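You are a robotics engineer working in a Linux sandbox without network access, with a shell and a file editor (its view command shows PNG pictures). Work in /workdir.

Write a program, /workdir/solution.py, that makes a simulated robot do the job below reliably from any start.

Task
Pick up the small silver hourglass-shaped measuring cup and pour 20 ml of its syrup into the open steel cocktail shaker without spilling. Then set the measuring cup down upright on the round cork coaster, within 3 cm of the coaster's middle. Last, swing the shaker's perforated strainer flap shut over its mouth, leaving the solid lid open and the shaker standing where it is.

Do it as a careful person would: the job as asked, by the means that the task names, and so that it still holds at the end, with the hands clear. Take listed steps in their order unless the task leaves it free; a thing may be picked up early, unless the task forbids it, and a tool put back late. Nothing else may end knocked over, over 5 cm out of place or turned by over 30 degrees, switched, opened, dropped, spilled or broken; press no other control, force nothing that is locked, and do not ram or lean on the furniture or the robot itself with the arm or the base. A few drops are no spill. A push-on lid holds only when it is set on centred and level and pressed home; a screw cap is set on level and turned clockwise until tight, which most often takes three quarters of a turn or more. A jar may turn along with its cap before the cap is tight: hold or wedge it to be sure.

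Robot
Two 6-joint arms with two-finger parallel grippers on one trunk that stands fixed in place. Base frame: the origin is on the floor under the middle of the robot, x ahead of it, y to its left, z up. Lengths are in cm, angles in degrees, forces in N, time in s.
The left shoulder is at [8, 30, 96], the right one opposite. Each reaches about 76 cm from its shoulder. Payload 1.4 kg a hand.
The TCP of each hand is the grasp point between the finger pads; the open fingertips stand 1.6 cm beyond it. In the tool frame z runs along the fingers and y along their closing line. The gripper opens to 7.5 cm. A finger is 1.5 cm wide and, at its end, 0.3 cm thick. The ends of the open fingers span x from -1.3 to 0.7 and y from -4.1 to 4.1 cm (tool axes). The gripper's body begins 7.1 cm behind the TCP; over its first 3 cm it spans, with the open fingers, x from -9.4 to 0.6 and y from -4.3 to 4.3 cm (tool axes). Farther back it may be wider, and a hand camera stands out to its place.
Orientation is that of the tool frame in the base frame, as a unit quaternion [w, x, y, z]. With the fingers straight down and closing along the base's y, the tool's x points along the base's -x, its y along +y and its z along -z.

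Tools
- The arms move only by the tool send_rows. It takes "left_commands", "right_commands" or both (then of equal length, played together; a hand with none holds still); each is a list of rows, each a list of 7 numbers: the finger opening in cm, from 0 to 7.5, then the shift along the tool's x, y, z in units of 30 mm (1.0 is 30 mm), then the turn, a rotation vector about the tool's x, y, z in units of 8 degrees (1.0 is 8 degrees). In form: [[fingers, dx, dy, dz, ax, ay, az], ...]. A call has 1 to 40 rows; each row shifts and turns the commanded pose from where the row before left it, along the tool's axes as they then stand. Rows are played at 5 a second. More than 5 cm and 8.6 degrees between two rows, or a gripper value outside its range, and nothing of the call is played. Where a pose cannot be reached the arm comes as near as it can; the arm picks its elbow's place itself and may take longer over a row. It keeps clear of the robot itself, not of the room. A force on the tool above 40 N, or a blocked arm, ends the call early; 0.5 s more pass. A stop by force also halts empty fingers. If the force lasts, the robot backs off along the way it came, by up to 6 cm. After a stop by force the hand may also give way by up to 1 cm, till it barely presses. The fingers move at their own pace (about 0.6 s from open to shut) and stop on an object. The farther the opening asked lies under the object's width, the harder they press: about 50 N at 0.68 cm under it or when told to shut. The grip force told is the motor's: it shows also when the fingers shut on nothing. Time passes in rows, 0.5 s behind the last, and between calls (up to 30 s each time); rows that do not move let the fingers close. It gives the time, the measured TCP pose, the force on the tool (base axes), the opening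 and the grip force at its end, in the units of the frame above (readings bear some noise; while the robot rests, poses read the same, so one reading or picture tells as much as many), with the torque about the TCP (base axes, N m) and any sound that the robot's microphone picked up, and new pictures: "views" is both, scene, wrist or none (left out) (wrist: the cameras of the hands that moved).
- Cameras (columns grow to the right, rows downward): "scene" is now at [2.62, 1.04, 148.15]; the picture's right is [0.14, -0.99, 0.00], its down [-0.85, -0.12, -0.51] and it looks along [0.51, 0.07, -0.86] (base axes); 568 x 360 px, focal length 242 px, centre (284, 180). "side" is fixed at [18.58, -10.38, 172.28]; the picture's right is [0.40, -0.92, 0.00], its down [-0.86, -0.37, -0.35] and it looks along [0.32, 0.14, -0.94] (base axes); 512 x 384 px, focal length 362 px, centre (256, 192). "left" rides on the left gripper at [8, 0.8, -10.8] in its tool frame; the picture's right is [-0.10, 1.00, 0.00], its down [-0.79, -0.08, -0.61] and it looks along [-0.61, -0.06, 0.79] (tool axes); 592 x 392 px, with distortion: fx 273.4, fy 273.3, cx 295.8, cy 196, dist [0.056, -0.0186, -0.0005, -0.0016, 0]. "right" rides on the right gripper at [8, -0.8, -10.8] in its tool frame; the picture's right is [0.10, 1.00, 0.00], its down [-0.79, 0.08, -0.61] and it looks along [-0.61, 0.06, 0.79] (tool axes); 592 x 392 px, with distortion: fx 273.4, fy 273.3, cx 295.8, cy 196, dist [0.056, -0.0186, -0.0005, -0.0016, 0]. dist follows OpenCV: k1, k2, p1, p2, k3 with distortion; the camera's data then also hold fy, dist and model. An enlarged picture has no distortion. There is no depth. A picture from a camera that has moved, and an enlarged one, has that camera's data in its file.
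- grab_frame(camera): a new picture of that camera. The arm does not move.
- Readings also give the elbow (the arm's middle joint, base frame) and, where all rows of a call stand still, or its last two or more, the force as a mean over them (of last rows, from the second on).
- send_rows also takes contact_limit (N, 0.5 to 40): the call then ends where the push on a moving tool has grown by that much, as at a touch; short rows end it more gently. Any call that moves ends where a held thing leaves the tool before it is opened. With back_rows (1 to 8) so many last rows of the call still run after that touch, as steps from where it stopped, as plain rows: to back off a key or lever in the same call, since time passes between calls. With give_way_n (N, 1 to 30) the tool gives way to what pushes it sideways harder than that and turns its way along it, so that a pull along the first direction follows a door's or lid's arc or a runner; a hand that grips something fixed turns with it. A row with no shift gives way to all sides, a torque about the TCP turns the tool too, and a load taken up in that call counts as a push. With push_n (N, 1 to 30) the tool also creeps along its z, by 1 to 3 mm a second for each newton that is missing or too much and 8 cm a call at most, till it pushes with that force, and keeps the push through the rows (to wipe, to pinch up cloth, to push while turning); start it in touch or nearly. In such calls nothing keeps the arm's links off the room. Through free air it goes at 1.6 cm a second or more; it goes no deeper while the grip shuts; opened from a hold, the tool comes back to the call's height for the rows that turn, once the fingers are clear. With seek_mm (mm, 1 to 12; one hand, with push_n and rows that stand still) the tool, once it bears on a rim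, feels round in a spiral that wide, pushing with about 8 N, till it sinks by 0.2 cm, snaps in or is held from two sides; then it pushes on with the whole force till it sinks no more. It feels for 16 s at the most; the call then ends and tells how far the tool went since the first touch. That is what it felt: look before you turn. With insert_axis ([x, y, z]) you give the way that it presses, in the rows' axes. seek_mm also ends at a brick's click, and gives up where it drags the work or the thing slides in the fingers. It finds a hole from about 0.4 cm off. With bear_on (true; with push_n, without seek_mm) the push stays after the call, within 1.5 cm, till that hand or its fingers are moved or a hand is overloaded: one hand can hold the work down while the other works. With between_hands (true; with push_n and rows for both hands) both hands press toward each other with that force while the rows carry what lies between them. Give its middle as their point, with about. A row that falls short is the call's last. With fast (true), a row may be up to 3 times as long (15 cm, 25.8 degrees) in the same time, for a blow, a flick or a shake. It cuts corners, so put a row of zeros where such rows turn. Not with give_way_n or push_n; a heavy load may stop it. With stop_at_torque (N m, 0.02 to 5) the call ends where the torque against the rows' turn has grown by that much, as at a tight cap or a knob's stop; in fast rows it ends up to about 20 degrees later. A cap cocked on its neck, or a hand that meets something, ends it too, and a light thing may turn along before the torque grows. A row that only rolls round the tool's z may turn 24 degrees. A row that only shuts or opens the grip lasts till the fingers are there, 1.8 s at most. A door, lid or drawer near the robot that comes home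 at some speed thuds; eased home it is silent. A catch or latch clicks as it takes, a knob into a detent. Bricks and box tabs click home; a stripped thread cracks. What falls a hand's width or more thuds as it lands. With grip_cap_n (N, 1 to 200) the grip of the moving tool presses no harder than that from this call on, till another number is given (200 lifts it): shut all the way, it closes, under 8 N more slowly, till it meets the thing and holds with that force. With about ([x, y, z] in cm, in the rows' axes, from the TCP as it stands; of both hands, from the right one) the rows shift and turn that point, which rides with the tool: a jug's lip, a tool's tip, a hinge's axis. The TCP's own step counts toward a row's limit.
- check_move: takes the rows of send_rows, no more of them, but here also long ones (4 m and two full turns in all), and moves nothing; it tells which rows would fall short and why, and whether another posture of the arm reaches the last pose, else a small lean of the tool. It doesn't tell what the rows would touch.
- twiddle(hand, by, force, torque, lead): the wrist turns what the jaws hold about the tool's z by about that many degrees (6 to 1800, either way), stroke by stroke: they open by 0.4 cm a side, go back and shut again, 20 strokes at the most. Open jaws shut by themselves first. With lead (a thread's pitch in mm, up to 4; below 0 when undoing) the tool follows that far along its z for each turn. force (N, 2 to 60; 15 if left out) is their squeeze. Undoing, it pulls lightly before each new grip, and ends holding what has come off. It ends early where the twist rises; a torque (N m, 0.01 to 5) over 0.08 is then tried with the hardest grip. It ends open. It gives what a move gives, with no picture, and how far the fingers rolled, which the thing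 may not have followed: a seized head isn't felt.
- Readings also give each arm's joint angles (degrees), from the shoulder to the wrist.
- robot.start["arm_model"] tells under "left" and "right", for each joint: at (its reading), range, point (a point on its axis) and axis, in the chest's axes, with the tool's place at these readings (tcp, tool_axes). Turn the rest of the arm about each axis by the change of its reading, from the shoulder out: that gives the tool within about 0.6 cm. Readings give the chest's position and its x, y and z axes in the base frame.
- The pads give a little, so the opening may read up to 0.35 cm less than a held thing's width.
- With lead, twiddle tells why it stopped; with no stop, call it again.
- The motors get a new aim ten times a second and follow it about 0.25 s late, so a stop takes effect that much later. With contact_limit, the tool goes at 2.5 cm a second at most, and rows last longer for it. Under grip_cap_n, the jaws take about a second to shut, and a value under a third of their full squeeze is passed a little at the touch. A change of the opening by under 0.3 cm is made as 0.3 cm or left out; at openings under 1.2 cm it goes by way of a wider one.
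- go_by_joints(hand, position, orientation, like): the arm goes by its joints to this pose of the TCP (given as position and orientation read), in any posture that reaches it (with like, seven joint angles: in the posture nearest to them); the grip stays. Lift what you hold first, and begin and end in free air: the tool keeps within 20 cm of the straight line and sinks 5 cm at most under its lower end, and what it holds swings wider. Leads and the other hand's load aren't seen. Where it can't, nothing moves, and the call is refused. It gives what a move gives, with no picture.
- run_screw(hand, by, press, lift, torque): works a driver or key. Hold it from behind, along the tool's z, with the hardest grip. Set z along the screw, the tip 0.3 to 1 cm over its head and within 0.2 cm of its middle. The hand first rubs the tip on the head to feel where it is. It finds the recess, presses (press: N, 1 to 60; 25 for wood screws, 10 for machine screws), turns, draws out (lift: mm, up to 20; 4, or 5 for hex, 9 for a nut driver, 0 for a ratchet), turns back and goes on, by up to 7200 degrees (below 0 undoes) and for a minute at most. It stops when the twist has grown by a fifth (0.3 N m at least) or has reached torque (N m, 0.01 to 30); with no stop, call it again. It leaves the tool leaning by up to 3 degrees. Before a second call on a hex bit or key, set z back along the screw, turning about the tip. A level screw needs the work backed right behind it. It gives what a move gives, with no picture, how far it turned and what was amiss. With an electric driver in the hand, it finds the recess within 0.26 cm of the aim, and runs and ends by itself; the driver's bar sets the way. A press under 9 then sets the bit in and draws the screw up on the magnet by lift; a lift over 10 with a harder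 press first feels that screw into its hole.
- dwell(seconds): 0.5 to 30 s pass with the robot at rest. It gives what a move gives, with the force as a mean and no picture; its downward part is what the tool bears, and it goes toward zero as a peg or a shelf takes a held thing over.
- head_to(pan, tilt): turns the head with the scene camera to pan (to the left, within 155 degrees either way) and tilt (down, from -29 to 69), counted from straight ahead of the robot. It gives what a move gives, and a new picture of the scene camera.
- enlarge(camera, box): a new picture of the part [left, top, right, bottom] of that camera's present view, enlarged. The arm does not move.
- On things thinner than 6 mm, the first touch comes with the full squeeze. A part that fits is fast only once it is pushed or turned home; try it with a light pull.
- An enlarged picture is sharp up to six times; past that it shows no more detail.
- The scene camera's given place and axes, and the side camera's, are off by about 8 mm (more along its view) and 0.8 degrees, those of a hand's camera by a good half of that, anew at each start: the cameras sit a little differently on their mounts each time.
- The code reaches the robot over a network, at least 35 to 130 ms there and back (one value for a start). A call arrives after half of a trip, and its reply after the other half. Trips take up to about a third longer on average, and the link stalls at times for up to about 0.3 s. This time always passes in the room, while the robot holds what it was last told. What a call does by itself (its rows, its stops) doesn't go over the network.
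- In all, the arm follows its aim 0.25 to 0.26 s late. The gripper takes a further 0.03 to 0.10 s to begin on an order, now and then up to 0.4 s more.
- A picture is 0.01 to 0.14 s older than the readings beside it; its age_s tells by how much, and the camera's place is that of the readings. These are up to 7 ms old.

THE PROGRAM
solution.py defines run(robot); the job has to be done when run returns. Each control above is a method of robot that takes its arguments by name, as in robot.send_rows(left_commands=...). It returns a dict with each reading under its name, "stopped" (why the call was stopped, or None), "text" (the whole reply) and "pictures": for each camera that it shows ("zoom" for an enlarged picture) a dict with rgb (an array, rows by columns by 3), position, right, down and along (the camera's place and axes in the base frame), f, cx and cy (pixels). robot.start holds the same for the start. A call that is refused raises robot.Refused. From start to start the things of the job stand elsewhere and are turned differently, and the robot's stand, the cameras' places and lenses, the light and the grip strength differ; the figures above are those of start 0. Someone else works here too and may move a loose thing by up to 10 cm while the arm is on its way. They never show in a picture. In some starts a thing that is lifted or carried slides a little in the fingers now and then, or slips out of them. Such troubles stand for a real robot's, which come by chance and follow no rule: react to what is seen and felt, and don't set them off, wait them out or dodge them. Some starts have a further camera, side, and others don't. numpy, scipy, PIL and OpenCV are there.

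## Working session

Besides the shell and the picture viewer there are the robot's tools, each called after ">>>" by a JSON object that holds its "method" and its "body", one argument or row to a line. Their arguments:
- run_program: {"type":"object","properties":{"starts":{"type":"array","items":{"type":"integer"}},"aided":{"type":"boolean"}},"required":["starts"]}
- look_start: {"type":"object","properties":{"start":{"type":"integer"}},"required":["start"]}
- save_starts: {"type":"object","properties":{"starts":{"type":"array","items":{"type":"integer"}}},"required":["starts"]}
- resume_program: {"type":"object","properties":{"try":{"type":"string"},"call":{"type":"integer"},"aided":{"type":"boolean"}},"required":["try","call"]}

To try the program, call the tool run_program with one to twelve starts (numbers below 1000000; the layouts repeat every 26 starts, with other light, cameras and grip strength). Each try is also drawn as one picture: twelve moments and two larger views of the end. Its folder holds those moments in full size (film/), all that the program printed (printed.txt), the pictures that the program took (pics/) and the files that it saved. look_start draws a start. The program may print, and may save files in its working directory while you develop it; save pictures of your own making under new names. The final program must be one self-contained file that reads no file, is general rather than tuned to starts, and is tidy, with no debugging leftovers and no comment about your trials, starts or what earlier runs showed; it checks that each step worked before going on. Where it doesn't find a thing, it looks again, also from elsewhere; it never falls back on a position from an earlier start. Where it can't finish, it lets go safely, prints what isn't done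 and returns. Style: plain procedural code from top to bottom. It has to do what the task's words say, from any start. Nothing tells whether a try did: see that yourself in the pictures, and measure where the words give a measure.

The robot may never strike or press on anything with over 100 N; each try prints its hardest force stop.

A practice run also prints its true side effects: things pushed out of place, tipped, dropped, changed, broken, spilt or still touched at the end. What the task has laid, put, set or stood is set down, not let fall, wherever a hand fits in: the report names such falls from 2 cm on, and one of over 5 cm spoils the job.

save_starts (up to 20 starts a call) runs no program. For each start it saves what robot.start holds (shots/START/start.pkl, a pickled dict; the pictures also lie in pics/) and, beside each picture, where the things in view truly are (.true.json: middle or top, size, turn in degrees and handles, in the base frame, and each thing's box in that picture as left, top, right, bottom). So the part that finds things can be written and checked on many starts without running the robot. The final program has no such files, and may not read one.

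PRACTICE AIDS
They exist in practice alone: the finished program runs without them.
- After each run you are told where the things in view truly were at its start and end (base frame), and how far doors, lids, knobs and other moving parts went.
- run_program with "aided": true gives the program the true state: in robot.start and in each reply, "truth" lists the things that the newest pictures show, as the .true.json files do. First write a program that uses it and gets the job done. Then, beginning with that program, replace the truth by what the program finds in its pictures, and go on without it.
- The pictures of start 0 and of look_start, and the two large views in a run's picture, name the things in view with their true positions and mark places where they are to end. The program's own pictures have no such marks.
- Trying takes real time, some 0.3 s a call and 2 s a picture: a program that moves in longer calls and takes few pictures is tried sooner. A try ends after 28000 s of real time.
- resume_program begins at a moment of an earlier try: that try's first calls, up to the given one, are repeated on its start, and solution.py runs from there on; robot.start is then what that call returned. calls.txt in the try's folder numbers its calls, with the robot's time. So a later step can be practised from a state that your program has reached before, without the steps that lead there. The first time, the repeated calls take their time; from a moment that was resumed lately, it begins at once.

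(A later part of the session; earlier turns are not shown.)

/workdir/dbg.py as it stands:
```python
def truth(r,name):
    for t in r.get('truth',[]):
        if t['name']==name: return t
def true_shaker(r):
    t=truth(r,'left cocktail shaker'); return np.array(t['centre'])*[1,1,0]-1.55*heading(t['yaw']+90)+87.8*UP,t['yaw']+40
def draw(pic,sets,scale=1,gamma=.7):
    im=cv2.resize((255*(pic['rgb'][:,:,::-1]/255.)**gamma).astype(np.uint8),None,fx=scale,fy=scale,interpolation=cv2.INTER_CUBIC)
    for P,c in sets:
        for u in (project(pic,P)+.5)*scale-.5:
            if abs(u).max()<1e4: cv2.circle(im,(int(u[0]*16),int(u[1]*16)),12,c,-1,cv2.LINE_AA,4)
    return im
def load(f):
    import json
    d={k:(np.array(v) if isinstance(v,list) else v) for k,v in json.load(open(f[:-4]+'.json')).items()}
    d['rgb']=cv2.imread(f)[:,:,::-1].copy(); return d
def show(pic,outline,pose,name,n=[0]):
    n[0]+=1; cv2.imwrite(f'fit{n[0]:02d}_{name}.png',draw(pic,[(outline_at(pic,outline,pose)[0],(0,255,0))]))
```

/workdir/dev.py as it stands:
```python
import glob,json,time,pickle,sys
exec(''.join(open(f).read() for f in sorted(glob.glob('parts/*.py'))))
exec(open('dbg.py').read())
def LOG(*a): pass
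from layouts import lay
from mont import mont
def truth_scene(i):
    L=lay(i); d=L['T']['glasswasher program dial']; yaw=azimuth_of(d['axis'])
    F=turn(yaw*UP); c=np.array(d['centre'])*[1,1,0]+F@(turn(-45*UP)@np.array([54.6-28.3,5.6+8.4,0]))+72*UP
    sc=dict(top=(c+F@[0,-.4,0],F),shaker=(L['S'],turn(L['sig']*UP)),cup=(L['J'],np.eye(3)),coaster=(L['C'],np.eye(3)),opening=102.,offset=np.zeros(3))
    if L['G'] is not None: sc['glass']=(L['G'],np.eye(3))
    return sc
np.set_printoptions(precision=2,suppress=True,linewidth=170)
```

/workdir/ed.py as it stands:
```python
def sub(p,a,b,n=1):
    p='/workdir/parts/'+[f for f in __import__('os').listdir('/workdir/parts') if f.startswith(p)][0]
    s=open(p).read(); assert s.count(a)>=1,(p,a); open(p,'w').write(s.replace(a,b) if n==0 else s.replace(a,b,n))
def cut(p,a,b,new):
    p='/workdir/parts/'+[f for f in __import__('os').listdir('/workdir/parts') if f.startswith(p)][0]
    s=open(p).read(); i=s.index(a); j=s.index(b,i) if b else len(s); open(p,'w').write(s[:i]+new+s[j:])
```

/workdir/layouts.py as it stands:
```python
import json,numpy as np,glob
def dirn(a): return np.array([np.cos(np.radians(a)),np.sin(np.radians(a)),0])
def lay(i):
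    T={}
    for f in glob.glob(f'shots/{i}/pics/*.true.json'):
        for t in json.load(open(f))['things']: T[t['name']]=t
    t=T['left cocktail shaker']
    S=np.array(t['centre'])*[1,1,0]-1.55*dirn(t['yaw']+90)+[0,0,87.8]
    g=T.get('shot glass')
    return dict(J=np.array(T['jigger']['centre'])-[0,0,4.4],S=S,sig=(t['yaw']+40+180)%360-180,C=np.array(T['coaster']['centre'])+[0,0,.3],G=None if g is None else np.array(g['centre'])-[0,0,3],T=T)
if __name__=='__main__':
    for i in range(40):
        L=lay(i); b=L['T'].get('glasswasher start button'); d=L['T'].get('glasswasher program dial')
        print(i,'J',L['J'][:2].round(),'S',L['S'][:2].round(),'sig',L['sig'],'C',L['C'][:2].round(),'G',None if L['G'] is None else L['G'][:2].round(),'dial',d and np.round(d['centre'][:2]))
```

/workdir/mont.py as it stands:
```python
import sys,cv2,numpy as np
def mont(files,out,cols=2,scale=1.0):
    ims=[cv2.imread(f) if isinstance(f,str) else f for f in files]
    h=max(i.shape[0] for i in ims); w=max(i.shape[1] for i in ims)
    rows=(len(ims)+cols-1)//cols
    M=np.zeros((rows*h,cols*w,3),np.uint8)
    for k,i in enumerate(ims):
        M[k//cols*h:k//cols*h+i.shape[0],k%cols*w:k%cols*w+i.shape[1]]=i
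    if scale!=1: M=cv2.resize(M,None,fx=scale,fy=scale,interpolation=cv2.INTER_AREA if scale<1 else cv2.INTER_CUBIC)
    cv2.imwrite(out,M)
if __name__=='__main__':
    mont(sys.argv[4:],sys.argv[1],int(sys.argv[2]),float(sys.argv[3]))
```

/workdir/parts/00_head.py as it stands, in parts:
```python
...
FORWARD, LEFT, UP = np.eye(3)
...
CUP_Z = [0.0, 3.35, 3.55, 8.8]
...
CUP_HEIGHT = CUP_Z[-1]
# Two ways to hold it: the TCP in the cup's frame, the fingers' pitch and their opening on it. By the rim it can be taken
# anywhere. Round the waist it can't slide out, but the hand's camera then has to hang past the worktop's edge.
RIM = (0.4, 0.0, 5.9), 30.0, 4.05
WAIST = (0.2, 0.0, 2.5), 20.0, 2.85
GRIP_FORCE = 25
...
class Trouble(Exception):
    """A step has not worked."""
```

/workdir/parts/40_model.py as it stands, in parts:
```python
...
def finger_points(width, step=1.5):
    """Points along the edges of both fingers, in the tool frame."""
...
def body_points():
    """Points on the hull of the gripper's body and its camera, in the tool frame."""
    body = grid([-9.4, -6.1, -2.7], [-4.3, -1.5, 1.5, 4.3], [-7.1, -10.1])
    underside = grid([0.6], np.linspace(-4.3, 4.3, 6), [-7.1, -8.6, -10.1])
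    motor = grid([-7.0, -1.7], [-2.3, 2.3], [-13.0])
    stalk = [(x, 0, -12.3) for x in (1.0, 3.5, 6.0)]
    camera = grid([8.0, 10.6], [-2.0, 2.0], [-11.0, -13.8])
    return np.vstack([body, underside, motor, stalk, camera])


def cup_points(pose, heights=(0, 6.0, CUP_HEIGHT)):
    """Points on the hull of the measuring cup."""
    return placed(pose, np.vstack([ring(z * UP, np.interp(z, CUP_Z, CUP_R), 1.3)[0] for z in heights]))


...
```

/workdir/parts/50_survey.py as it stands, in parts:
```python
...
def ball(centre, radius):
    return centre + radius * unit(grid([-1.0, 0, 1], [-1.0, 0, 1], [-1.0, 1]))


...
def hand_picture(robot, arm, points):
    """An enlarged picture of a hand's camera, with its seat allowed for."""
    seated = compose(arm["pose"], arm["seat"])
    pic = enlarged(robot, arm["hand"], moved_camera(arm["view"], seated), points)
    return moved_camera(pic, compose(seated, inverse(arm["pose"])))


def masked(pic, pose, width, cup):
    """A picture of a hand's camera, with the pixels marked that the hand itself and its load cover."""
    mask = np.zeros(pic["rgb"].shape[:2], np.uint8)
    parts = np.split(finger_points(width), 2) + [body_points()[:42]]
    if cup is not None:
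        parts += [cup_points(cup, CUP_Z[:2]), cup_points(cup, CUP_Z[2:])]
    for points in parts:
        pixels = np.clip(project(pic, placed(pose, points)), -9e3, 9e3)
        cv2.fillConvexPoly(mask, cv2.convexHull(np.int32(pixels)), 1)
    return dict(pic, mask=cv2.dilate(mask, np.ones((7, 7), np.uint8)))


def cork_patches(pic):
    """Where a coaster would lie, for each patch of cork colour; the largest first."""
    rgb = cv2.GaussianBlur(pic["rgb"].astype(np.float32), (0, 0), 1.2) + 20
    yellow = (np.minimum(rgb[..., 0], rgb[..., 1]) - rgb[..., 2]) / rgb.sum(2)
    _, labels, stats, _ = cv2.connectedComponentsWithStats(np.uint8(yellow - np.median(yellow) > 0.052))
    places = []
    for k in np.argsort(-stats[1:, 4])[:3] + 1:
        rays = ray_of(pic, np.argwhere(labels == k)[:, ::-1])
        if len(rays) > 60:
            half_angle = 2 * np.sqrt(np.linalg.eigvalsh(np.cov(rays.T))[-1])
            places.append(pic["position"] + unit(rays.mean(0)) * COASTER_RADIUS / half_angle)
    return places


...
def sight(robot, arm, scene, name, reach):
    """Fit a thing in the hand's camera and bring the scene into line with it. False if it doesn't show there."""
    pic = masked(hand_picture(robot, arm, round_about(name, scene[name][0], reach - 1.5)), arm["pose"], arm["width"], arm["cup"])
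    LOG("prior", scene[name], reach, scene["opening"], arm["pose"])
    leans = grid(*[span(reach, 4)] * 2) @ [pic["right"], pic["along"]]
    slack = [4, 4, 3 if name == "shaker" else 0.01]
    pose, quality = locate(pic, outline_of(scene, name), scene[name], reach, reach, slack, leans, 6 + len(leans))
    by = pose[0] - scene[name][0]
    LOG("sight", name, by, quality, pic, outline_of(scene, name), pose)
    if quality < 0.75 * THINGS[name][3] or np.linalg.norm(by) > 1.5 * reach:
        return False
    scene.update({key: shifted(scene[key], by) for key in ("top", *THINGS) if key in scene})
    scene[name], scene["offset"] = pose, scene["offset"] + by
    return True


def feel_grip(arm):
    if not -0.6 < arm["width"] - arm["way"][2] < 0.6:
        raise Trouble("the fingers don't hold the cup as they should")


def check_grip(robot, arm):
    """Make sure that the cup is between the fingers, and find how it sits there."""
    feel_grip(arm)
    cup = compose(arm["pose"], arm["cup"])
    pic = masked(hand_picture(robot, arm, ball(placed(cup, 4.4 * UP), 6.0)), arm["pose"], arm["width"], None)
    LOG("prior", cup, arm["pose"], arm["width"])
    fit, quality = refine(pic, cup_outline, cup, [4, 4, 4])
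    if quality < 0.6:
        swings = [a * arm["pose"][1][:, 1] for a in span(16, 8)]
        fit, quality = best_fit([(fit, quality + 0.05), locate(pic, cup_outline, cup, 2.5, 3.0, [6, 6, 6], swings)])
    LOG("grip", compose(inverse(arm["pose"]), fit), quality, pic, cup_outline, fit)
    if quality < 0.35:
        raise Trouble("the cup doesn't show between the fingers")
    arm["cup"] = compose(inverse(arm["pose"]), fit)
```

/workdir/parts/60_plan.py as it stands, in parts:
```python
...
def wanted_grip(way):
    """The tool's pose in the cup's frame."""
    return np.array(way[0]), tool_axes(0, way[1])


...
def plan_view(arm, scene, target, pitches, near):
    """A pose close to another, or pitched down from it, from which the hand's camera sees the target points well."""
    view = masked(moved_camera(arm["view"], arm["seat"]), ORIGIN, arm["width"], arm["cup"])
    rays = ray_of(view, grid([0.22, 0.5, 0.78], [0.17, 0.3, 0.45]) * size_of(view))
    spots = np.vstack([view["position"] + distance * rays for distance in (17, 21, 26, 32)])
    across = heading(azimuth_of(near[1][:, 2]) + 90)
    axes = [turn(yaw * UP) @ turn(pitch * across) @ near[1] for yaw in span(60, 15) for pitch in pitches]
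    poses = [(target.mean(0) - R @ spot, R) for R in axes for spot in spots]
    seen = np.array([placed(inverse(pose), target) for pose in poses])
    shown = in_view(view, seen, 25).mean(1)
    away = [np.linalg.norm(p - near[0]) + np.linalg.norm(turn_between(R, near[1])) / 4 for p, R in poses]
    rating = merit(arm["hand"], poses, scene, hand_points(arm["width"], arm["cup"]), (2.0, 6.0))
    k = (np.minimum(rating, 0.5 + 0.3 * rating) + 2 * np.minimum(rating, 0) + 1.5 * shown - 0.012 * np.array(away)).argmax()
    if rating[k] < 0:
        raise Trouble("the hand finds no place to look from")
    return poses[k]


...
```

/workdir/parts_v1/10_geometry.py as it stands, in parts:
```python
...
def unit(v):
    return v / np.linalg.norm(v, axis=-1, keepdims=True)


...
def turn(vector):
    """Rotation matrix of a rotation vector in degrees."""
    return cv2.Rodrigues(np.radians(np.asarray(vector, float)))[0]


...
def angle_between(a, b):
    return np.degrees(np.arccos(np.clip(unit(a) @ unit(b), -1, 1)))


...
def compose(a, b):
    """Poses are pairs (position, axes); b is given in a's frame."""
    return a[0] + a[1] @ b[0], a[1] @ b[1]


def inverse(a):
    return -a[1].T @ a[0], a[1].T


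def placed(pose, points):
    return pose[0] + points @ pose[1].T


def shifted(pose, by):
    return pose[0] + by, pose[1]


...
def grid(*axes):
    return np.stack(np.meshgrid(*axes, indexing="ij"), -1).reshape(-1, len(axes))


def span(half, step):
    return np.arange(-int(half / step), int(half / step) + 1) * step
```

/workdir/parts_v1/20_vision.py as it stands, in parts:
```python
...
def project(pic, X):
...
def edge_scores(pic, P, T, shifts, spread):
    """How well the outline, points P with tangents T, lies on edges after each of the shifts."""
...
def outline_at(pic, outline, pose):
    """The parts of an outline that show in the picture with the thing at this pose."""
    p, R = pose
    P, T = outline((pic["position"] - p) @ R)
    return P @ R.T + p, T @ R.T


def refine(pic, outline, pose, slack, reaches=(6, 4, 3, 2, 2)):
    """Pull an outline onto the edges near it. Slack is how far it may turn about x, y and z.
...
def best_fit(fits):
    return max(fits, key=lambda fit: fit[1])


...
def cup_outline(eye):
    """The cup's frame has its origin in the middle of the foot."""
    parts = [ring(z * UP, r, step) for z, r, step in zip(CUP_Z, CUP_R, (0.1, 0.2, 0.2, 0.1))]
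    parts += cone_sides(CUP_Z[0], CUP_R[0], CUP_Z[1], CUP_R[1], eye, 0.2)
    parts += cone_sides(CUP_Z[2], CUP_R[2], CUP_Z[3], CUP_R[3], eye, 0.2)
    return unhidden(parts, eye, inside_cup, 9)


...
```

View /workdir/v/m.jpg

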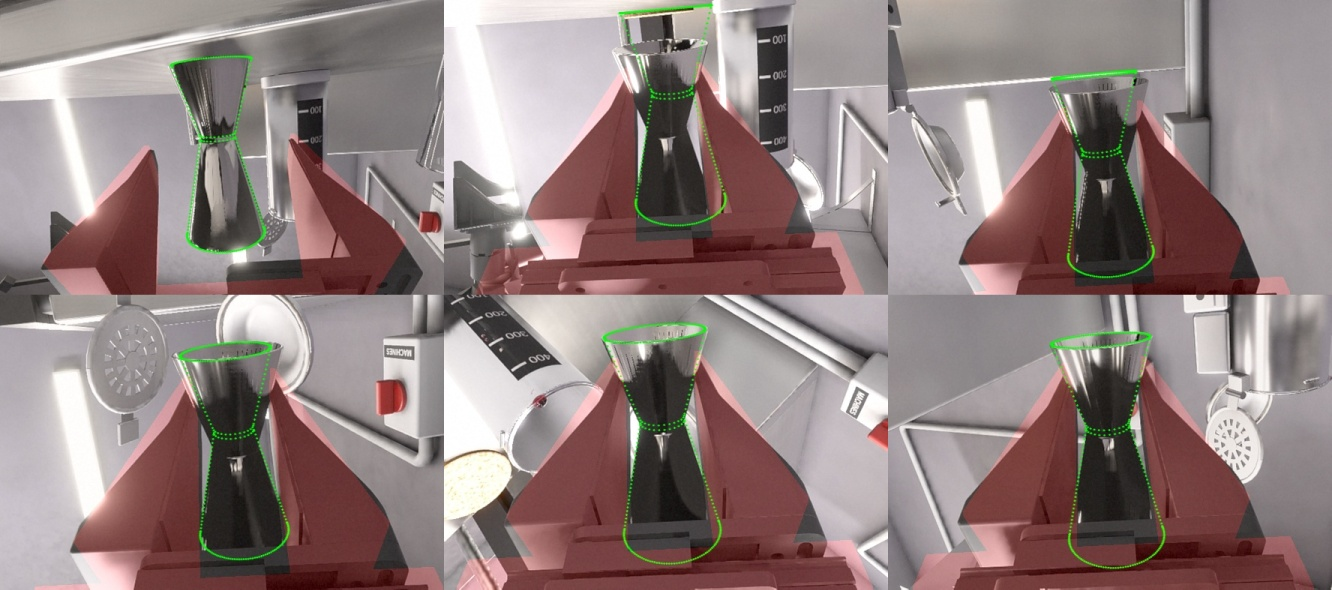

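```bash
cd /workdir && python3 - <<'E'
from ed import *
sub('00','''# Two ways to hold it: the TCP in the cup's frame, the fingers' pitch and their opening on it. By the rim it can be taken
# anywhere. Round the waist it can't slide out, but the hand's camera then has to hang past the worktop's edge.
RIM = (0.4, 0.0, 5.9), 30.0, 4.05
WAIST = (0.2, 0.0, 2.5), 20.0, 2.85''','''# Two ways to hold it: the TCP in the cup's frame, the fingers' pitch, their opening, and how far the cup can slide. By the rim
# it can be taken anywhere. Round the waist it can't slide out, but the hand's camera has to hang past the worktop's edge.
RIM = (0.4, 0.0, 5.9), 30.0, 4.05, 3.6
WAIST = (0.2, 0.0, 2.5), 20.0, 2.75, 1.0''')
sub('40','underside = grid([0.6], np.linspace(-4.3, 4.3, 6), [-7.1, -8.6, -10.1])','underside = grid([0.8], np.linspace(-4.3, 4.3, 6), [-6.4, -8.3, -10.1])')
cut('50','def check_grip',None,'''def fit_held_cup(pic, tool, way, last):
    """The cup's pose in the fingers, and the quality of the fit. It lies midway between them, but may have slid and swung."""
    wanted, play = inverse(wanted_grip(way)), way[3]
    waist = placed(tool, placed(wanted, CUP_Z[1] * UP))
    shifts = grid(span(play, 0.1), span(0.15, 0.15), span(play, 0.2)) @ tool[1].T
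    guesses = []
    for swing in span(27, 3):
        R = tool[1] @ turn(swing * LEFT) @ wanted[1]
        pose = waist - CUP_Z[1] * R[:, 2], R
        scores = edge_scores(pic, *outline_at(pic, cup_outline, pose), shifts, 1.5)
        guesses.append((scores.max(), shifted(pose, shifts[scores.argmax()])))
    guesses.sort(key=lambda guess: -guess[0])
    fits = [refine(pic, cup_outline, pose, [2, 2, 2], (3, 2, 2, 2)) for _, pose in guesses[:5]]
    unmoved = refine(pic, cup_outline, compose(tool, last), [1, 1, 1], (2, 2))
    return best_fit(fits + [(unmoved[0], unmoved[1] + 0.03)])


def check_grip(robot, arm):
    """Make sure that the cup is between the fingers, and find how it sits there."""
    feel_grip(arm)
    middle = placed(arm["pose"], placed(arm["cup"], 4.4 * UP))
    pic = masked(hand_picture(robot, arm, ball(middle, 5.0 + arm["way"][3] / 2)), arm["pose"], arm["width"], None)
    LOG("prior", compose(arm["pose"], arm["cup"]), arm["pose"], arm["width"])
    fit, quality = fit_held_cup(pic, arm["pose"], arm["way"], arm["cup"])
    LOG("grip", compose(inverse(arm["pose"]), fit), quality, pic, cup_outline, fit)
    if quality < 0.35:
        raise Trouble("the cup doesn't show between the fingers")
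    arm["cup"] = compose(inverse(arm["pose"]), fit)


''')
E
cat > t30.py <<'E'
from dev import *
import gzip
ims=[]
for d in sys.argv[1:]:
    print(d); last=None; lw=0
    for f in sorted(glob.glob(d+'/grip*.pkl.gz')):
        pic,pose,prior,tr,t=pickle.load(gzip.open(f))
        cup,tool,w=prior; pic.pop('mask'); pic=masked(pic,tool,w,None); way=WAIST if w<3.4 else RIM
        if abs(w-lw)>.5: last=compose(inverse(tool),cup)
        lw=w
        t0=time.time(); fit,q=fit_held_cup(pic,tool,way,last); last=c=compose(inverse(tool),fit)
        free,q2=fit_held_cup(pic,tool,way,((9,9,9),np.eye(3))); c2=compose(inverse(tool),free)
        if way==WAIST or '-r' in sys.argv[0]: print(f[-9:-7],'w',w,'waist',placed(c,3.35*UP),'pitch %.1f roll %.1f q %.2f'%(np.degrees(np.arcsin(-c[1][2,2])),np.degrees(c[1][1,2]),q),'| free',placed(c2,3.35*UP),'%.1f q %.2f'%(np.degrees(np.arcsin(-c2[1][2,2])),q2),'%.1fs'%(time.time()-t0))
        im=draw(pic,[(outline_at(pic,cup_outline,fit)[0],(0,255,0))]); im[pic['mask']>0,2]=np.minimum(im[pic['mask']>0,2].astype(int)+50,255)
        cv2.imwrite('v/g_%s_%s.jpg'%(d.split('start')[1],f[-9:-7]),im)
E
python3 t30.py runs/023_start{3,1,13,9}
```

```text
runs/023_start3
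15 w 2.74 waist [-1.58  0.05  0.42] pitch 26.4 roll -0.1 q 0.48 | free [-1.58  0.05  0.42] 26.4 q 0.48 0.7s
16 w 2.74 waist [-0.74  0.04 -0.71] pitch 17.8 roll -0.0 q 0.67 | free [-0.74  0.04 -0.71] 17.8 q 0.67 0.7s
18 w 2.74 waist [-0.82  0.04 -0.61] pitch 18.1 roll 0.4 q 0.69 | free [-0.79  0.05 -0.66] 18.8 q 0.68 0.7s
19 w 2.74 waist [-0.81  0.06 -0.62] pitch 17.7 roll 0.2 q 0.65 | free [-1.2   0.    0.17] 16.9 q 0.58 0.7s
21 w 2.74 waist [-0.79  0.05 -0.67] pitch 17.7 roll -0.1 q 0.70 | free [-0.94 -0.01 -0.36] 17.2 q 0.59 0.6s
23 w 2.74 waist [-0.76  0.06 -0.71] pitch 17.4 roll 0.0 q 0.69 | free [-0.83  0.03 -0.55] 17.6 q 0.61 0.6s
25 w 2.74 waist [-0.77  0.07 -0.69] pitch 17.2 roll 0.1 q 0.59 | free [-1.    0.05 -0.18] 16.9 q 0.55 0.7s
27 w 2.72 waist [-0.77  0.09 -0.64] pitch 17.1 roll 0.1 q 0.65 | free [-0.86  0.11 -0.42] 17.0 q 0.63 0.7s
28 w 2.72 waist [-0.75  0.03 -0.81] pitch 34.6 roll -0.3 q 0.61 | free [-0.75  0.03 -0.81] 34.6 q 0.61 0.7s
runs/023_start1
07 w 2.79 waist [-0.8  -0.04 -0.55] pitch 20.6 roll -0.5 q 0.66 | free [-0.8  -0.04 -0.55] 20.6 q 0.66 0.6s
08 w 2.67 waist [-0.63 -0.01 -0.42] pitch 16.4 roll 0.1 q 0.66 | free [-0.63 -0.01 -0.42] 16.4 q 0.66 0.6s
10 w 2.58 waist [-0.62  0.01 -0.13] pitch 13.8 roll -0.1 q 0.52 | free [-0.62  0.01 -0.13] 13.8 q 0.52 0.6s
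11 w 2.46 waist [-0.31  0.01 -0.42] pitch 9.1 roll -0.3 q 0.64 | free [-0.31  0.01 -0.42] 9.1 q 0.64 0.6s
13 w 2.46 waist [-0.41 -0.02 -0.06] pitch 7.6 roll -0.0 q 0.58 | free [-0.41 -0.02 -0.06] 7.6 q 0.58 0.6s
15 w 2.46 waist [-0.3   0.   -0.19] pitch 8.4 roll -0.3 q 0.65 | free [-0.3   0.   -0.19] 8.4 q 0.65 0.6s
17 w 2.46 waist [-0.4  -0.02 -0.1 ] pitch 8.5 roll -0.3 q 0.69 | free [-0.38 -0.01 -0.16] 8.3 q 0.67 0.6s
19 w 2.46 waist [-0.4  -0.01  0.03] pitch 8.2 roll -0.1 q 0.63 | free [-0.4  -0.01  0.03] 8.2 q 0.63 0.6s
20 w 2.43 waist [-0.36  0.01  0.06] pitch 4.5 roll -0.2 q 0.67 | free [-0.36  0.01  0.06] 4.5 q 0.67 0.6s
runs/023_start13
12 w 2.7 waist [ 0.03  0.17 -0.53] pitch 20.8 roll -0.3 q 0.66 | free [ 0.03  0.17 -0.53] 20.8 q 0.66 0.6s
13 w 2.41 waist [-0.35 -0.   -0.03] pitch 5.4 roll -0.4 q 0.71 | free [-0.35 -0.   -0.03] 5.4 q 0.71 0.6s
15 w 2.41 waist [-0.36 -0.   -0.05] pitch 5.4 roll -0.5 q 0.71 | free [-0.31  0.01 -0.24] 7.2 q 0.67 0.6s
16 w 2.41 waist [-0.4   0.02  0.04] pitch 5.7 roll -0.1 q 0.71 | free [-0.4   0.02  0.05] 5.8 q 0.69 0.6s
18 w 2.41 waist [-0.39  0.01  0.02] pitch 5.5 roll 0.1 q 0.66 | free [-0.4   0.    0.08] 5.4 q 0.65 0.5s
20 w 2.41 waist [-0.39 -0.02  0.02] pitch 5.7 roll -0.2 q 0.68 | free [-0.4   0.01  0.16] 5.8 q 0.58 0.5s
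22 w 2.41 waist [-0.37  0.02  0.06] pitch 5.8 roll -0.0 q 0.72 | free [-0.41  0.02  0.19] 5.7 q 0.62 0.6s
24 w 2.39 waist [-0.38  0.02  0.01] pitch 5.8 roll -0.0 q 0.73 | free [-0.42  0.02  0.13] 5.4 q 0.60 0.6s
25 w 2.39 waist [-0.37  0.    0.05] pitch 5.8 roll -0.2 q 0.70 | free [-0.31 -0.02 -0.05] 7.0 q 0.65 0.7s
runs/023_start9
16 w 2.78 waist [-1.09  0.01  0.05] pitch 31.6 roll -0.8 q 0.51 | free [-1.09  0.01  0.05] 31.6 q 0.51 0.6s
17 w 2.78 waist [-1.16  0.01  0.21] pitch 23.3 roll 0.5 q 0.49 | free [-1.16  0.01  0.21] 23.3 q 0.49 0.6s
19 w 2.78 waist [-0.83 -0.02 -0.44] pitch 22.8 roll -0.0 q 0.48 | free [-0.83 -0.02 -0.44] 22.8 q 0.48 0.6s
20 w 2.78 waist [-0.83 -0.04 -0.45] pitch 22.7 roll 0.2 q 0.62 | free [-0.82 -0.04 -0.46] 22.6 q 0.60 0.6s
22 w 2.78 waist [-0.8  -0.04 -0.46] pitch 22.5 roll 0.2 q 0.60 | free [-0.9  -0.02 -0.29] 22.5 q 0.56 0.6s
24 w 2.78 waist [-0.83 -0.04 -0.39] pitch 22.1 roll 0.1 q 0.65 | free [-0.85 -0.04 -0.37] 21.7 q 0.63 0.6s
26 w 2.75 waist [-0.79 -0.08 -0.39] pitch 21.8 roll 0.2 q 0.64 | free [-0.97 -0.12 -0.06] 21.3 q 0.59 0.6s
28 w 2.75 waist [-0.8  -0.03 -0.42] pitch 21.3 roll 1.0 q 0.63 | free [-0.8  -0.03 -0.42] 21.3 q 0.63 0.7s
29 w 2.75 waist [-0.81 -0.03 -0.38] pitch 21.3 roll 1.0 q 0.66 | free [-1.24 -0.03  0.45] 20.6 q 0.54 0.7s
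```

```bash
cd /workdir && python3 mont.py v/m.jpg 3 0.8 v/g_3_15.jpg v/g_3_28.jpg v/g_9_16.jpg v/g_9_17.jpg v/g_13_12.jpg v/g_13_13.jpg
```

```text
(no output)
```

View /workdir/v/m.jpg

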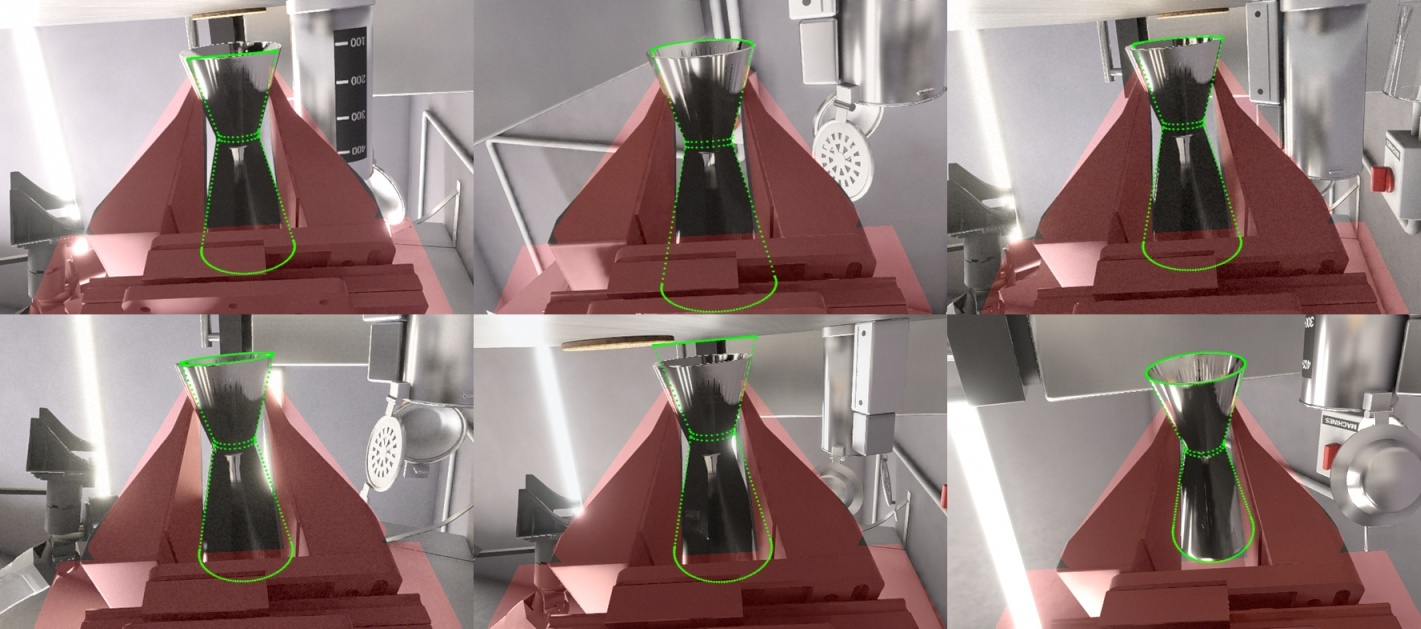

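```bash
cd /workdir && python3 - <<'E'
from ed import *
cut('50','def masked','def cork_patches','''def masked(pic, pose, parts):
    """A picture of a hand's camera, with the pixels marked that these parts of the hand and its load cover."""
    mask = np.zeros(pic["rgb"].shape[:2], np.uint8)
    for points in parts:
        pixels = np.clip(project(pic, placed(pose, points)), -9e3, 9e3)
        cv2.fillConvexPoly(mask, cv2.convexHull(np.int32(pixels)), 1)
    return dict(pic, mask=cv2.dilate(mask, np.ones((7, 7), np.uint8)))


def in_the_way(arm):
    """The parts of a hand and its load that show in its camera; the gripper's body comes first."""
    load = [] if arm["cup"] is None else [cup_points(arm["cup"], heights) for heights in (CUP_Z[:2], CUP_Z[2:])]
    return [body_points()[:42], *np.split(finger_points(arm["width"]), 2), *load]


''')
sub('50','''reach - 1.5)), arm["pose"], arm["width"], arm["cup"])''','''reach - 1.5)), arm["pose"], in_the_way(arm))''')
sub('60','''ORIGIN, arm["width"], arm["cup"])''','''ORIGIN, in_the_way(arm))''')
sub('50','''/ 2)), arm["pose"], arm["width"], None)''','''/ 2)), arm["pose"], in_the_way(arm)[:1])''')
cut('50','def fit_held_cup','def check_grip','''def fit_held_cup(pic, tool, way, last):
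    """The cup's pose in the fingers, and the quality of the fit. It lies midway between them, but may have slid and swung."""
    def outline(eye):
        P, T = cup_outline(eye)
        free = (np.abs(P[:, 1]) < way[2] / 2) | (P[:, 2] < CUP_Z[1])
        return P[free], T[free]

    def rating(fit):
        moved = np.linalg.norm(placed(fit[0], CUP_Z[1] * UP) - placed(last, CUP_Z[1] * UP))
        swung = angle_between(fit[0][1][:, 2], last[1][:, 2])
        return fit[1] * len(outline_at(pic, outline, fit[0])[0]) ** 0.5 * (1 - 0.15 * np.tanh(moved + swung / 10))

    wanted, last, play = compose(tool, inverse(wanted_grip(way))), compose(tool, last), way[3]
    waist, across = placed(wanted, CUP_Z[1] * UP), tool[1][:, 1]
    upward = unit(np.cross(waist - pic["position"], across))
    shifts = grid(span(play, 0.06), span(0.8 * play, 0.25), span(0.15, 0.075)) @ [upward, np.cross(across, upward), across]
    guesses = []
    for swing in np.arange(-6, 22, 1.5):
        R = turn(swing * across) @ wanted[1]
        pose = waist - CUP_Z[1] * R[:, 2], R
        scores = edge_scores(pic, *outline_at(pic, outline, pose), shifts, 1.5)
        guesses.append(shifted(pose, shifts[scores.argmax()]))
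    return max((refine(pic, outline, pose, [1.5] * 3, (3, 2, 2, 2)) for pose in [last, *guesses]), key=rating)


''')
E
sed -i 's/pic=masked(pic,tool,w,None)/pic=masked(pic,tool,[body_points()[:42]])/; s/((9,9,9),np.eye(3))/(np.array([9,9,9.]),np.eye(3))/' t30.py; python3 t30.py runs/023_start{3,1,13,9}
```

```text
runs/023_start3
15 w 2.74 waist [-0.7   0.06 -0.79] pitch 18.8 roll -0.2 q 0.64 | free [-0.7   0.06 -0.79] 18.8 q 0.64 1.0s
16 w 2.74 waist [-0.7   0.04 -0.79] pitch 18.7 roll -0.2 q 0.72 | free [-0.23  0.09 -1.14] 24.3 q 0.75 1.0s
18 w 2.74 waist [-0.8   0.05 -0.66] pitch 17.6 roll 0.0 q 0.72 | free [-0.8   0.05 -0.66] 17.6 q 0.72 0.9s
19 w 2.74 waist [-0.81  0.07 -0.64] pitch 17.4 roll -0.3 q 0.67 | free [-0.81  0.07 -0.64] 17.4 q 0.67 0.9s
21 w 2.74 waist [-0.79  0.05 -0.68] pitch 17.6 roll -0.1 q 0.70 | free [-0.79  0.05 -0.68] 17.6 q 0.70 0.9s
23 w 2.74 waist [-0.75  0.06 -0.73] pitch 17.1 roll -0.5 q 0.73 | free [-0.75  0.06 -0.73] 17.1 q 0.73 0.9s
25 w 2.74 waist [-0.72  0.07 -0.75] pitch 17.7 roll -0.5 q 0.67 | free [-0.72  0.07 -0.75] 17.7 q 0.67 0.9s
27 w 2.72 waist [-0.73  0.09 -0.69] pitch 17.2 roll -0.3 q 0.63 | free [-0.86  0.06 -0.45] 17.0 q 0.66 0.9s
28 w 2.72 waist [-0.78  0.   -0.67] pitch 18.4 roll 0.2 q 0.65 | free [-0.78  0.   -0.67] 18.4 q 0.65 1.0s
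runs/023_start1
07 w 2.79 waist [-0.85 -0.02 -0.44] pitch 20.7 roll -0.6 q 0.59 | free [-0.83 -0.02 -0.48] 21.0 q 0.64 0.8s
08 w 2.67 waist [-0.65 -0.   -0.38] pitch 16.6 roll -0.2 q 0.65 | free [-0.67 -0.01 -0.33] 15.5 q 0.66 0.9s
10 w 2.58 waist [-0.56 -0.   -0.3 ] pitch 12.9 roll -0.1 q 0.66 | free [-0.56 -0.   -0.3 ] 12.9 q 0.66 0.9s
11 w 2.46 waist [-0.32  0.01 -0.38] pitch 8.8 roll -0.2 q 0.61 | free [-0.32  0.01 -0.38] 8.8 q 0.61 0.9s
13 w 2.46 waist [-0.42 -0.01 -0.06] pitch 7.6 roll 0.0 q 0.60 | free [-0.42 -0.01 -0.06] 7.6 q 0.60 0.9s
15 w 2.46 waist [-0.28  0.01 -0.26] pitch 8.7 roll -0.3 q 0.67 | free [-0.28  0.01 -0.26] 8.7 q 0.67 0.9s
17 w 2.46 waist [-0.36 -0.01 -0.19] pitch 8.6 roll -0.6 q 0.68 | free [-0.38 -0.01 -0.16] 8.4 q 0.67 0.9s
19 w 2.46 waist [-0.33  0.01 -0.17] pitch 8.6 roll -0.4 q 0.65 | free [-0.33  0.01 -0.17] 8.6 q 0.65 1.0s
20 w 2.43 waist [-0.29 -0.   -0.14] pitch 4.9 roll -0.2 q 0.68 | free [-0.27 -0.   -0.2 ] 3.7 q 0.69 0.9s
runs/023_start13
12 w 2.7 waist [ 0.03  0.17 -0.51] pitch 20.7 roll -0.3 q 0.64 | free [ 0.03  0.17 -0.51] 20.7 q 0.64 1.1s
13 w 2.41 waist [-0.34  0.   -0.01] pitch 6.3 roll 0.1 q 0.71 | free [-0.34  0.   -0.01] 6.3 q 0.71 1.0s
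15 w 2.41 waist [-0.31  0.01 -0.24] pitch 7.3 roll 0.0 q 0.70 | free [-0.31  0.01 -0.24] 7.3 q 0.70 1.1s
16 w 2.41 waist [-0.38  0.05  0.03] pitch 5.7 roll -0.9 q 0.72 | free [-0.38  0.05  0.03] 5.7 q 0.72 1.0s
18 w 2.41 waist [-0.39  0.02  0.03] pitch 5.8 roll -1.0 q 0.67 | free [-0.35  0.01 -0.07] 7.0 q 0.64 1.0s
20 w 2.41 waist [-0.41 -0.02  0.11] pitch 6.7 roll -0.3 q 0.66 | free [-0.41 -0.02  0.11] 6.7 q 0.66 1.0s
22 w 2.41 waist [-0.37  0.03  0.06] pitch 5.9 roll 0.1 q 0.68 | free [-0.39  0.04  0.14] 6.6 q 0.66 1.1s
24 w 2.39 waist [-0.38  0.02  0.01] pitch 5.8 roll 0.0 q 0.71 | free [-0.39  0.03  0.07] 6.5 q 0.63 1.0s
25 w 2.39 waist [-0.37 -0.01  0.07] pitch 5.8 roll -0.5 q 0.68 | free [-0.47 -0.05  0.33] 6.4 q 0.64 0.9s
runs/023_start9
16 w 2.78 waist [ 0.2   0.12 -0.28] pitch 23.4 roll -0.9 q 0.61 | free [ 0.2   0.12 -0.28] 23.4 q 0.61 1.1s
17 w 2.78 waist [-0.81 -0.07 -0.47] pitch 23.6 roll 0.3 q 0.55 | free [-0.81 -0.07 -0.47] 23.6 q 0.55 1.0s
19 w 2.78 waist [-0.82 -0.02 -0.47] pitch 22.8 roll 0.0 q 0.49 | free [-0.82 -0.02 -0.47] 22.8 q 0.49 1.1s
20 w 2.78 waist [-0.82 -0.02 -0.45] pitch 22.5 roll 0.6 q 0.62 | free [-0.82 -0.02 -0.45] 22.5 q 0.62 1.0s
22 w 2.78 waist [-0.79 -0.05 -0.47] pitch 22.2 roll 0.3 q 0.59 | free [-0.79 -0.05 -0.47] 22.2 q 0.59 1.0s
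24 w 2.78 waist [-0.81 -0.05 -0.43] pitch 21.7 roll 0.5 q 0.62 | free [-0.85 -0.04 -0.36] 21.4 q 0.61 1.0s
26 w 2.75 waist [-0.81 -0.08 -0.36] pitch 21.6 roll 0.2 q 0.59 | free [-0.81 -0.08 -0.36] 21.6 q 0.59 1.0s
28 w 2.75 waist [-0.79 -0.04 -0.43] pitch 21.5 roll 0.8 q 0.63 | free [-0.79 -0.03 -0.44] 21.5 q 0.63 1.0s
29 w 2.75 waist [-0.81 -0.05 -0.39] pitch 21.3 roll 0.9 q 0.68 | free [-0.8  -0.05 -0.42] 22.6 q 0.61 1.0s
```

```bash
cd /workdir && python3 - <<'E'
from ed import *
sub('00','20.0, 2.75, 1.0','20.0, 2.75, 0.45')
cut('50','    def rating(fit)','def check_grip','''    def rating(fit):
        pose, quality = fit
        moved = np.linalg.norm(placed(pose, pivot) - placed(last, pivot)) + angle_between(pose[1][:, 2], last[1][:, 2]) / 10
        return quality * len(outline_at(pic, outline, pose)[0]) ** 0.5 * (1 - 0.15 * np.tanh(moved))

    wanted, last = compose(tool, inverse(wanted_grip(way))), compose(tool, last)
    pivot, across, play = 6 * UP, tool[1][:, 1], way[3]
    upward = unit(np.cross(placed(wanted, CUP_Z[1] * UP) - pic["position"], across))
    shifts = grid(span(play, 0.06), span(0.8 * play, 0.25), span(0.15, 0.075)) @ [upward, np.cross(across, upward), across]
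    guesses = [last]
    for swing in np.arange(-6, 22, 1.5):
        R = turn(swing * across) @ wanted[1]
        pose = placed(wanted, pivot) - R @ pivot, R
        guesses.append(shifted(pose, shifts[edge_scores(pic, *outline_at(pic, outline, pose), shifts, 1.5).argmax()]))
    return max((refine(pic, outline, pose, [1.5] * 3, (3, 2, 2, 2)) for pose in guesses), key=rating)


''')
E
python3 t30.py runs/023_start{3,1,13,9} | cut -c1-60 | paste - - ; cp t30.py t30-r.py; python3 t30-r.py runs/023_start{1,13} | grep "w [34]"
```

```text
runs/023_start3	15 w 2.74 waist [-0.7   0.06 -0.79] pitch 18.8 roll -0.2 q 0
16 w 2.74 waist [-0.71  0.04 -0.78] pitch 18.7 roll -0.2 q 0	18 w 2.74 waist [-0.76  0.04 -0.72] pitch 18.8 roll 0.2 q 0.
19 w 2.74 waist [-0.77  0.07 -0.69] pitch 18.0 roll -0.3 q 0	21 w 2.74 waist [-0.74  0.06 -0.78] pitch 17.8 roll -0.1 q 0
23 w 2.74 waist [-0.74  0.07 -0.76] pitch 17.1 roll -0.4 q 0	25 w 2.74 waist [-0.72  0.08 -0.76] pitch 17.3 roll -0.4 q 0
27 w 2.72 waist [-0.74  0.09 -0.68] pitch 17.1 roll -0.3 q 0	28 w 2.72 waist [-0.79  0.01 -0.67] pitch 18.4 roll 0.2 q 0.
runs/023_start1	07 w 2.79 waist [-0.77 -0.03 -0.61] pitch 21.0 roll -0.5 q 0
08 w 2.67 waist [-0.65 -0.01 -0.38] pitch 16.1 roll 0.1 q 0.	10 w 2.58 waist [-0.55  0.   -0.33] pitch 13.0 roll -0.1 q 0
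11 w 2.46 waist [-0.29  0.03 -0.45] pitch 8.9 roll -0.2 q 0.	13 w 2.46 waist [-0.29  0.05 -0.37] pitch 8.7 roll -0.2 q 0.
15 w 2.46 waist [-0.26  0.02 -0.29] pitch 8.6 roll -0.3 q 0.	17 w 2.46 waist [-0.37 -0.01 -0.18] pitch 8.5 roll -0.6 q 0.
19 w 2.46 waist [-0.34  0.01 -0.14] pitch 8.3 roll -0.5 q 0.	20 w 2.43 waist [-0.31  0.   -0.15] pitch 7.7 roll -0.9 q 0.
runs/023_start13	12 w 2.7 waist [-0.75  0.01 -0.39] pitch 18.6 roll 0.3 q 0.6
13 w 2.41 waist [-0.18  0.03 -0.67] pitch 8.0 roll 0.4 q 0.4	15 w 2.41 waist [-0.27  0.01 -0.45] pitch 7.2 roll 0.0 q 0.5
16 w 2.41 waist [-0.2   0.07 -0.49] pitch 6.8 roll 0.1 q 0.5	18 w 2.41 waist [-0.3   0.04 -0.21] pitch 6.2 roll -0.2 q 0.
20 w 2.41 waist [-0.36 -0.02 -0.07] pitch 6.0 roll -0.3 q 0.	22 w 2.41 waist [-0.36  0.03  0.05] pitch 5.9 roll 0.1 q 0.6
24 w 2.39 waist [-0.38  0.02  0.01] pitch 5.8 roll 0.0 q 0.7	25 w 2.39 waist [-0.37 -0.01  0.07] pitch 5.8 roll -0.5 q 0.
runs/023_start9	16 w 2.78 waist [-0.82 -0.03 -0.43] pitch 23.0 roll 0.1 q 0.
17 w 2.78 waist [-0.87 -0.06 -0.37] pitch 23.6 roll 0.2 q 0.	19 w 2.78 waist [-0.81 -0.02 -0.45] pitch 22.4 roll 0.0 q 0.
20 w 2.78 waist [-0.84 -0.04 -0.44] pitch 22.0 roll 0.3 q 0.	22 w 2.78 waist [-0.79 -0.04 -0.48] pitch 22.4 roll 0.3 q 0.
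24 w 2.78 waist [-0.82 -0.05 -0.41] pitch 21.6 roll 0.5 q 0.	26 w 2.75 waist [-0.84 -0.08 -0.31] pitch 21.6 roll 0.2 q 0.
28 w 2.75 waist [-0.8  -0.04 -0.41] pitch 21.3 roll 0.9 q 0.	29 w 2.75 waist [-0.8  -0.04 -0.41] pitch 21.3 roll 1.1 q 0.
Still running in the background as job /tmp/bash_jobs.1000/788364f71989 (pid 5646).
```

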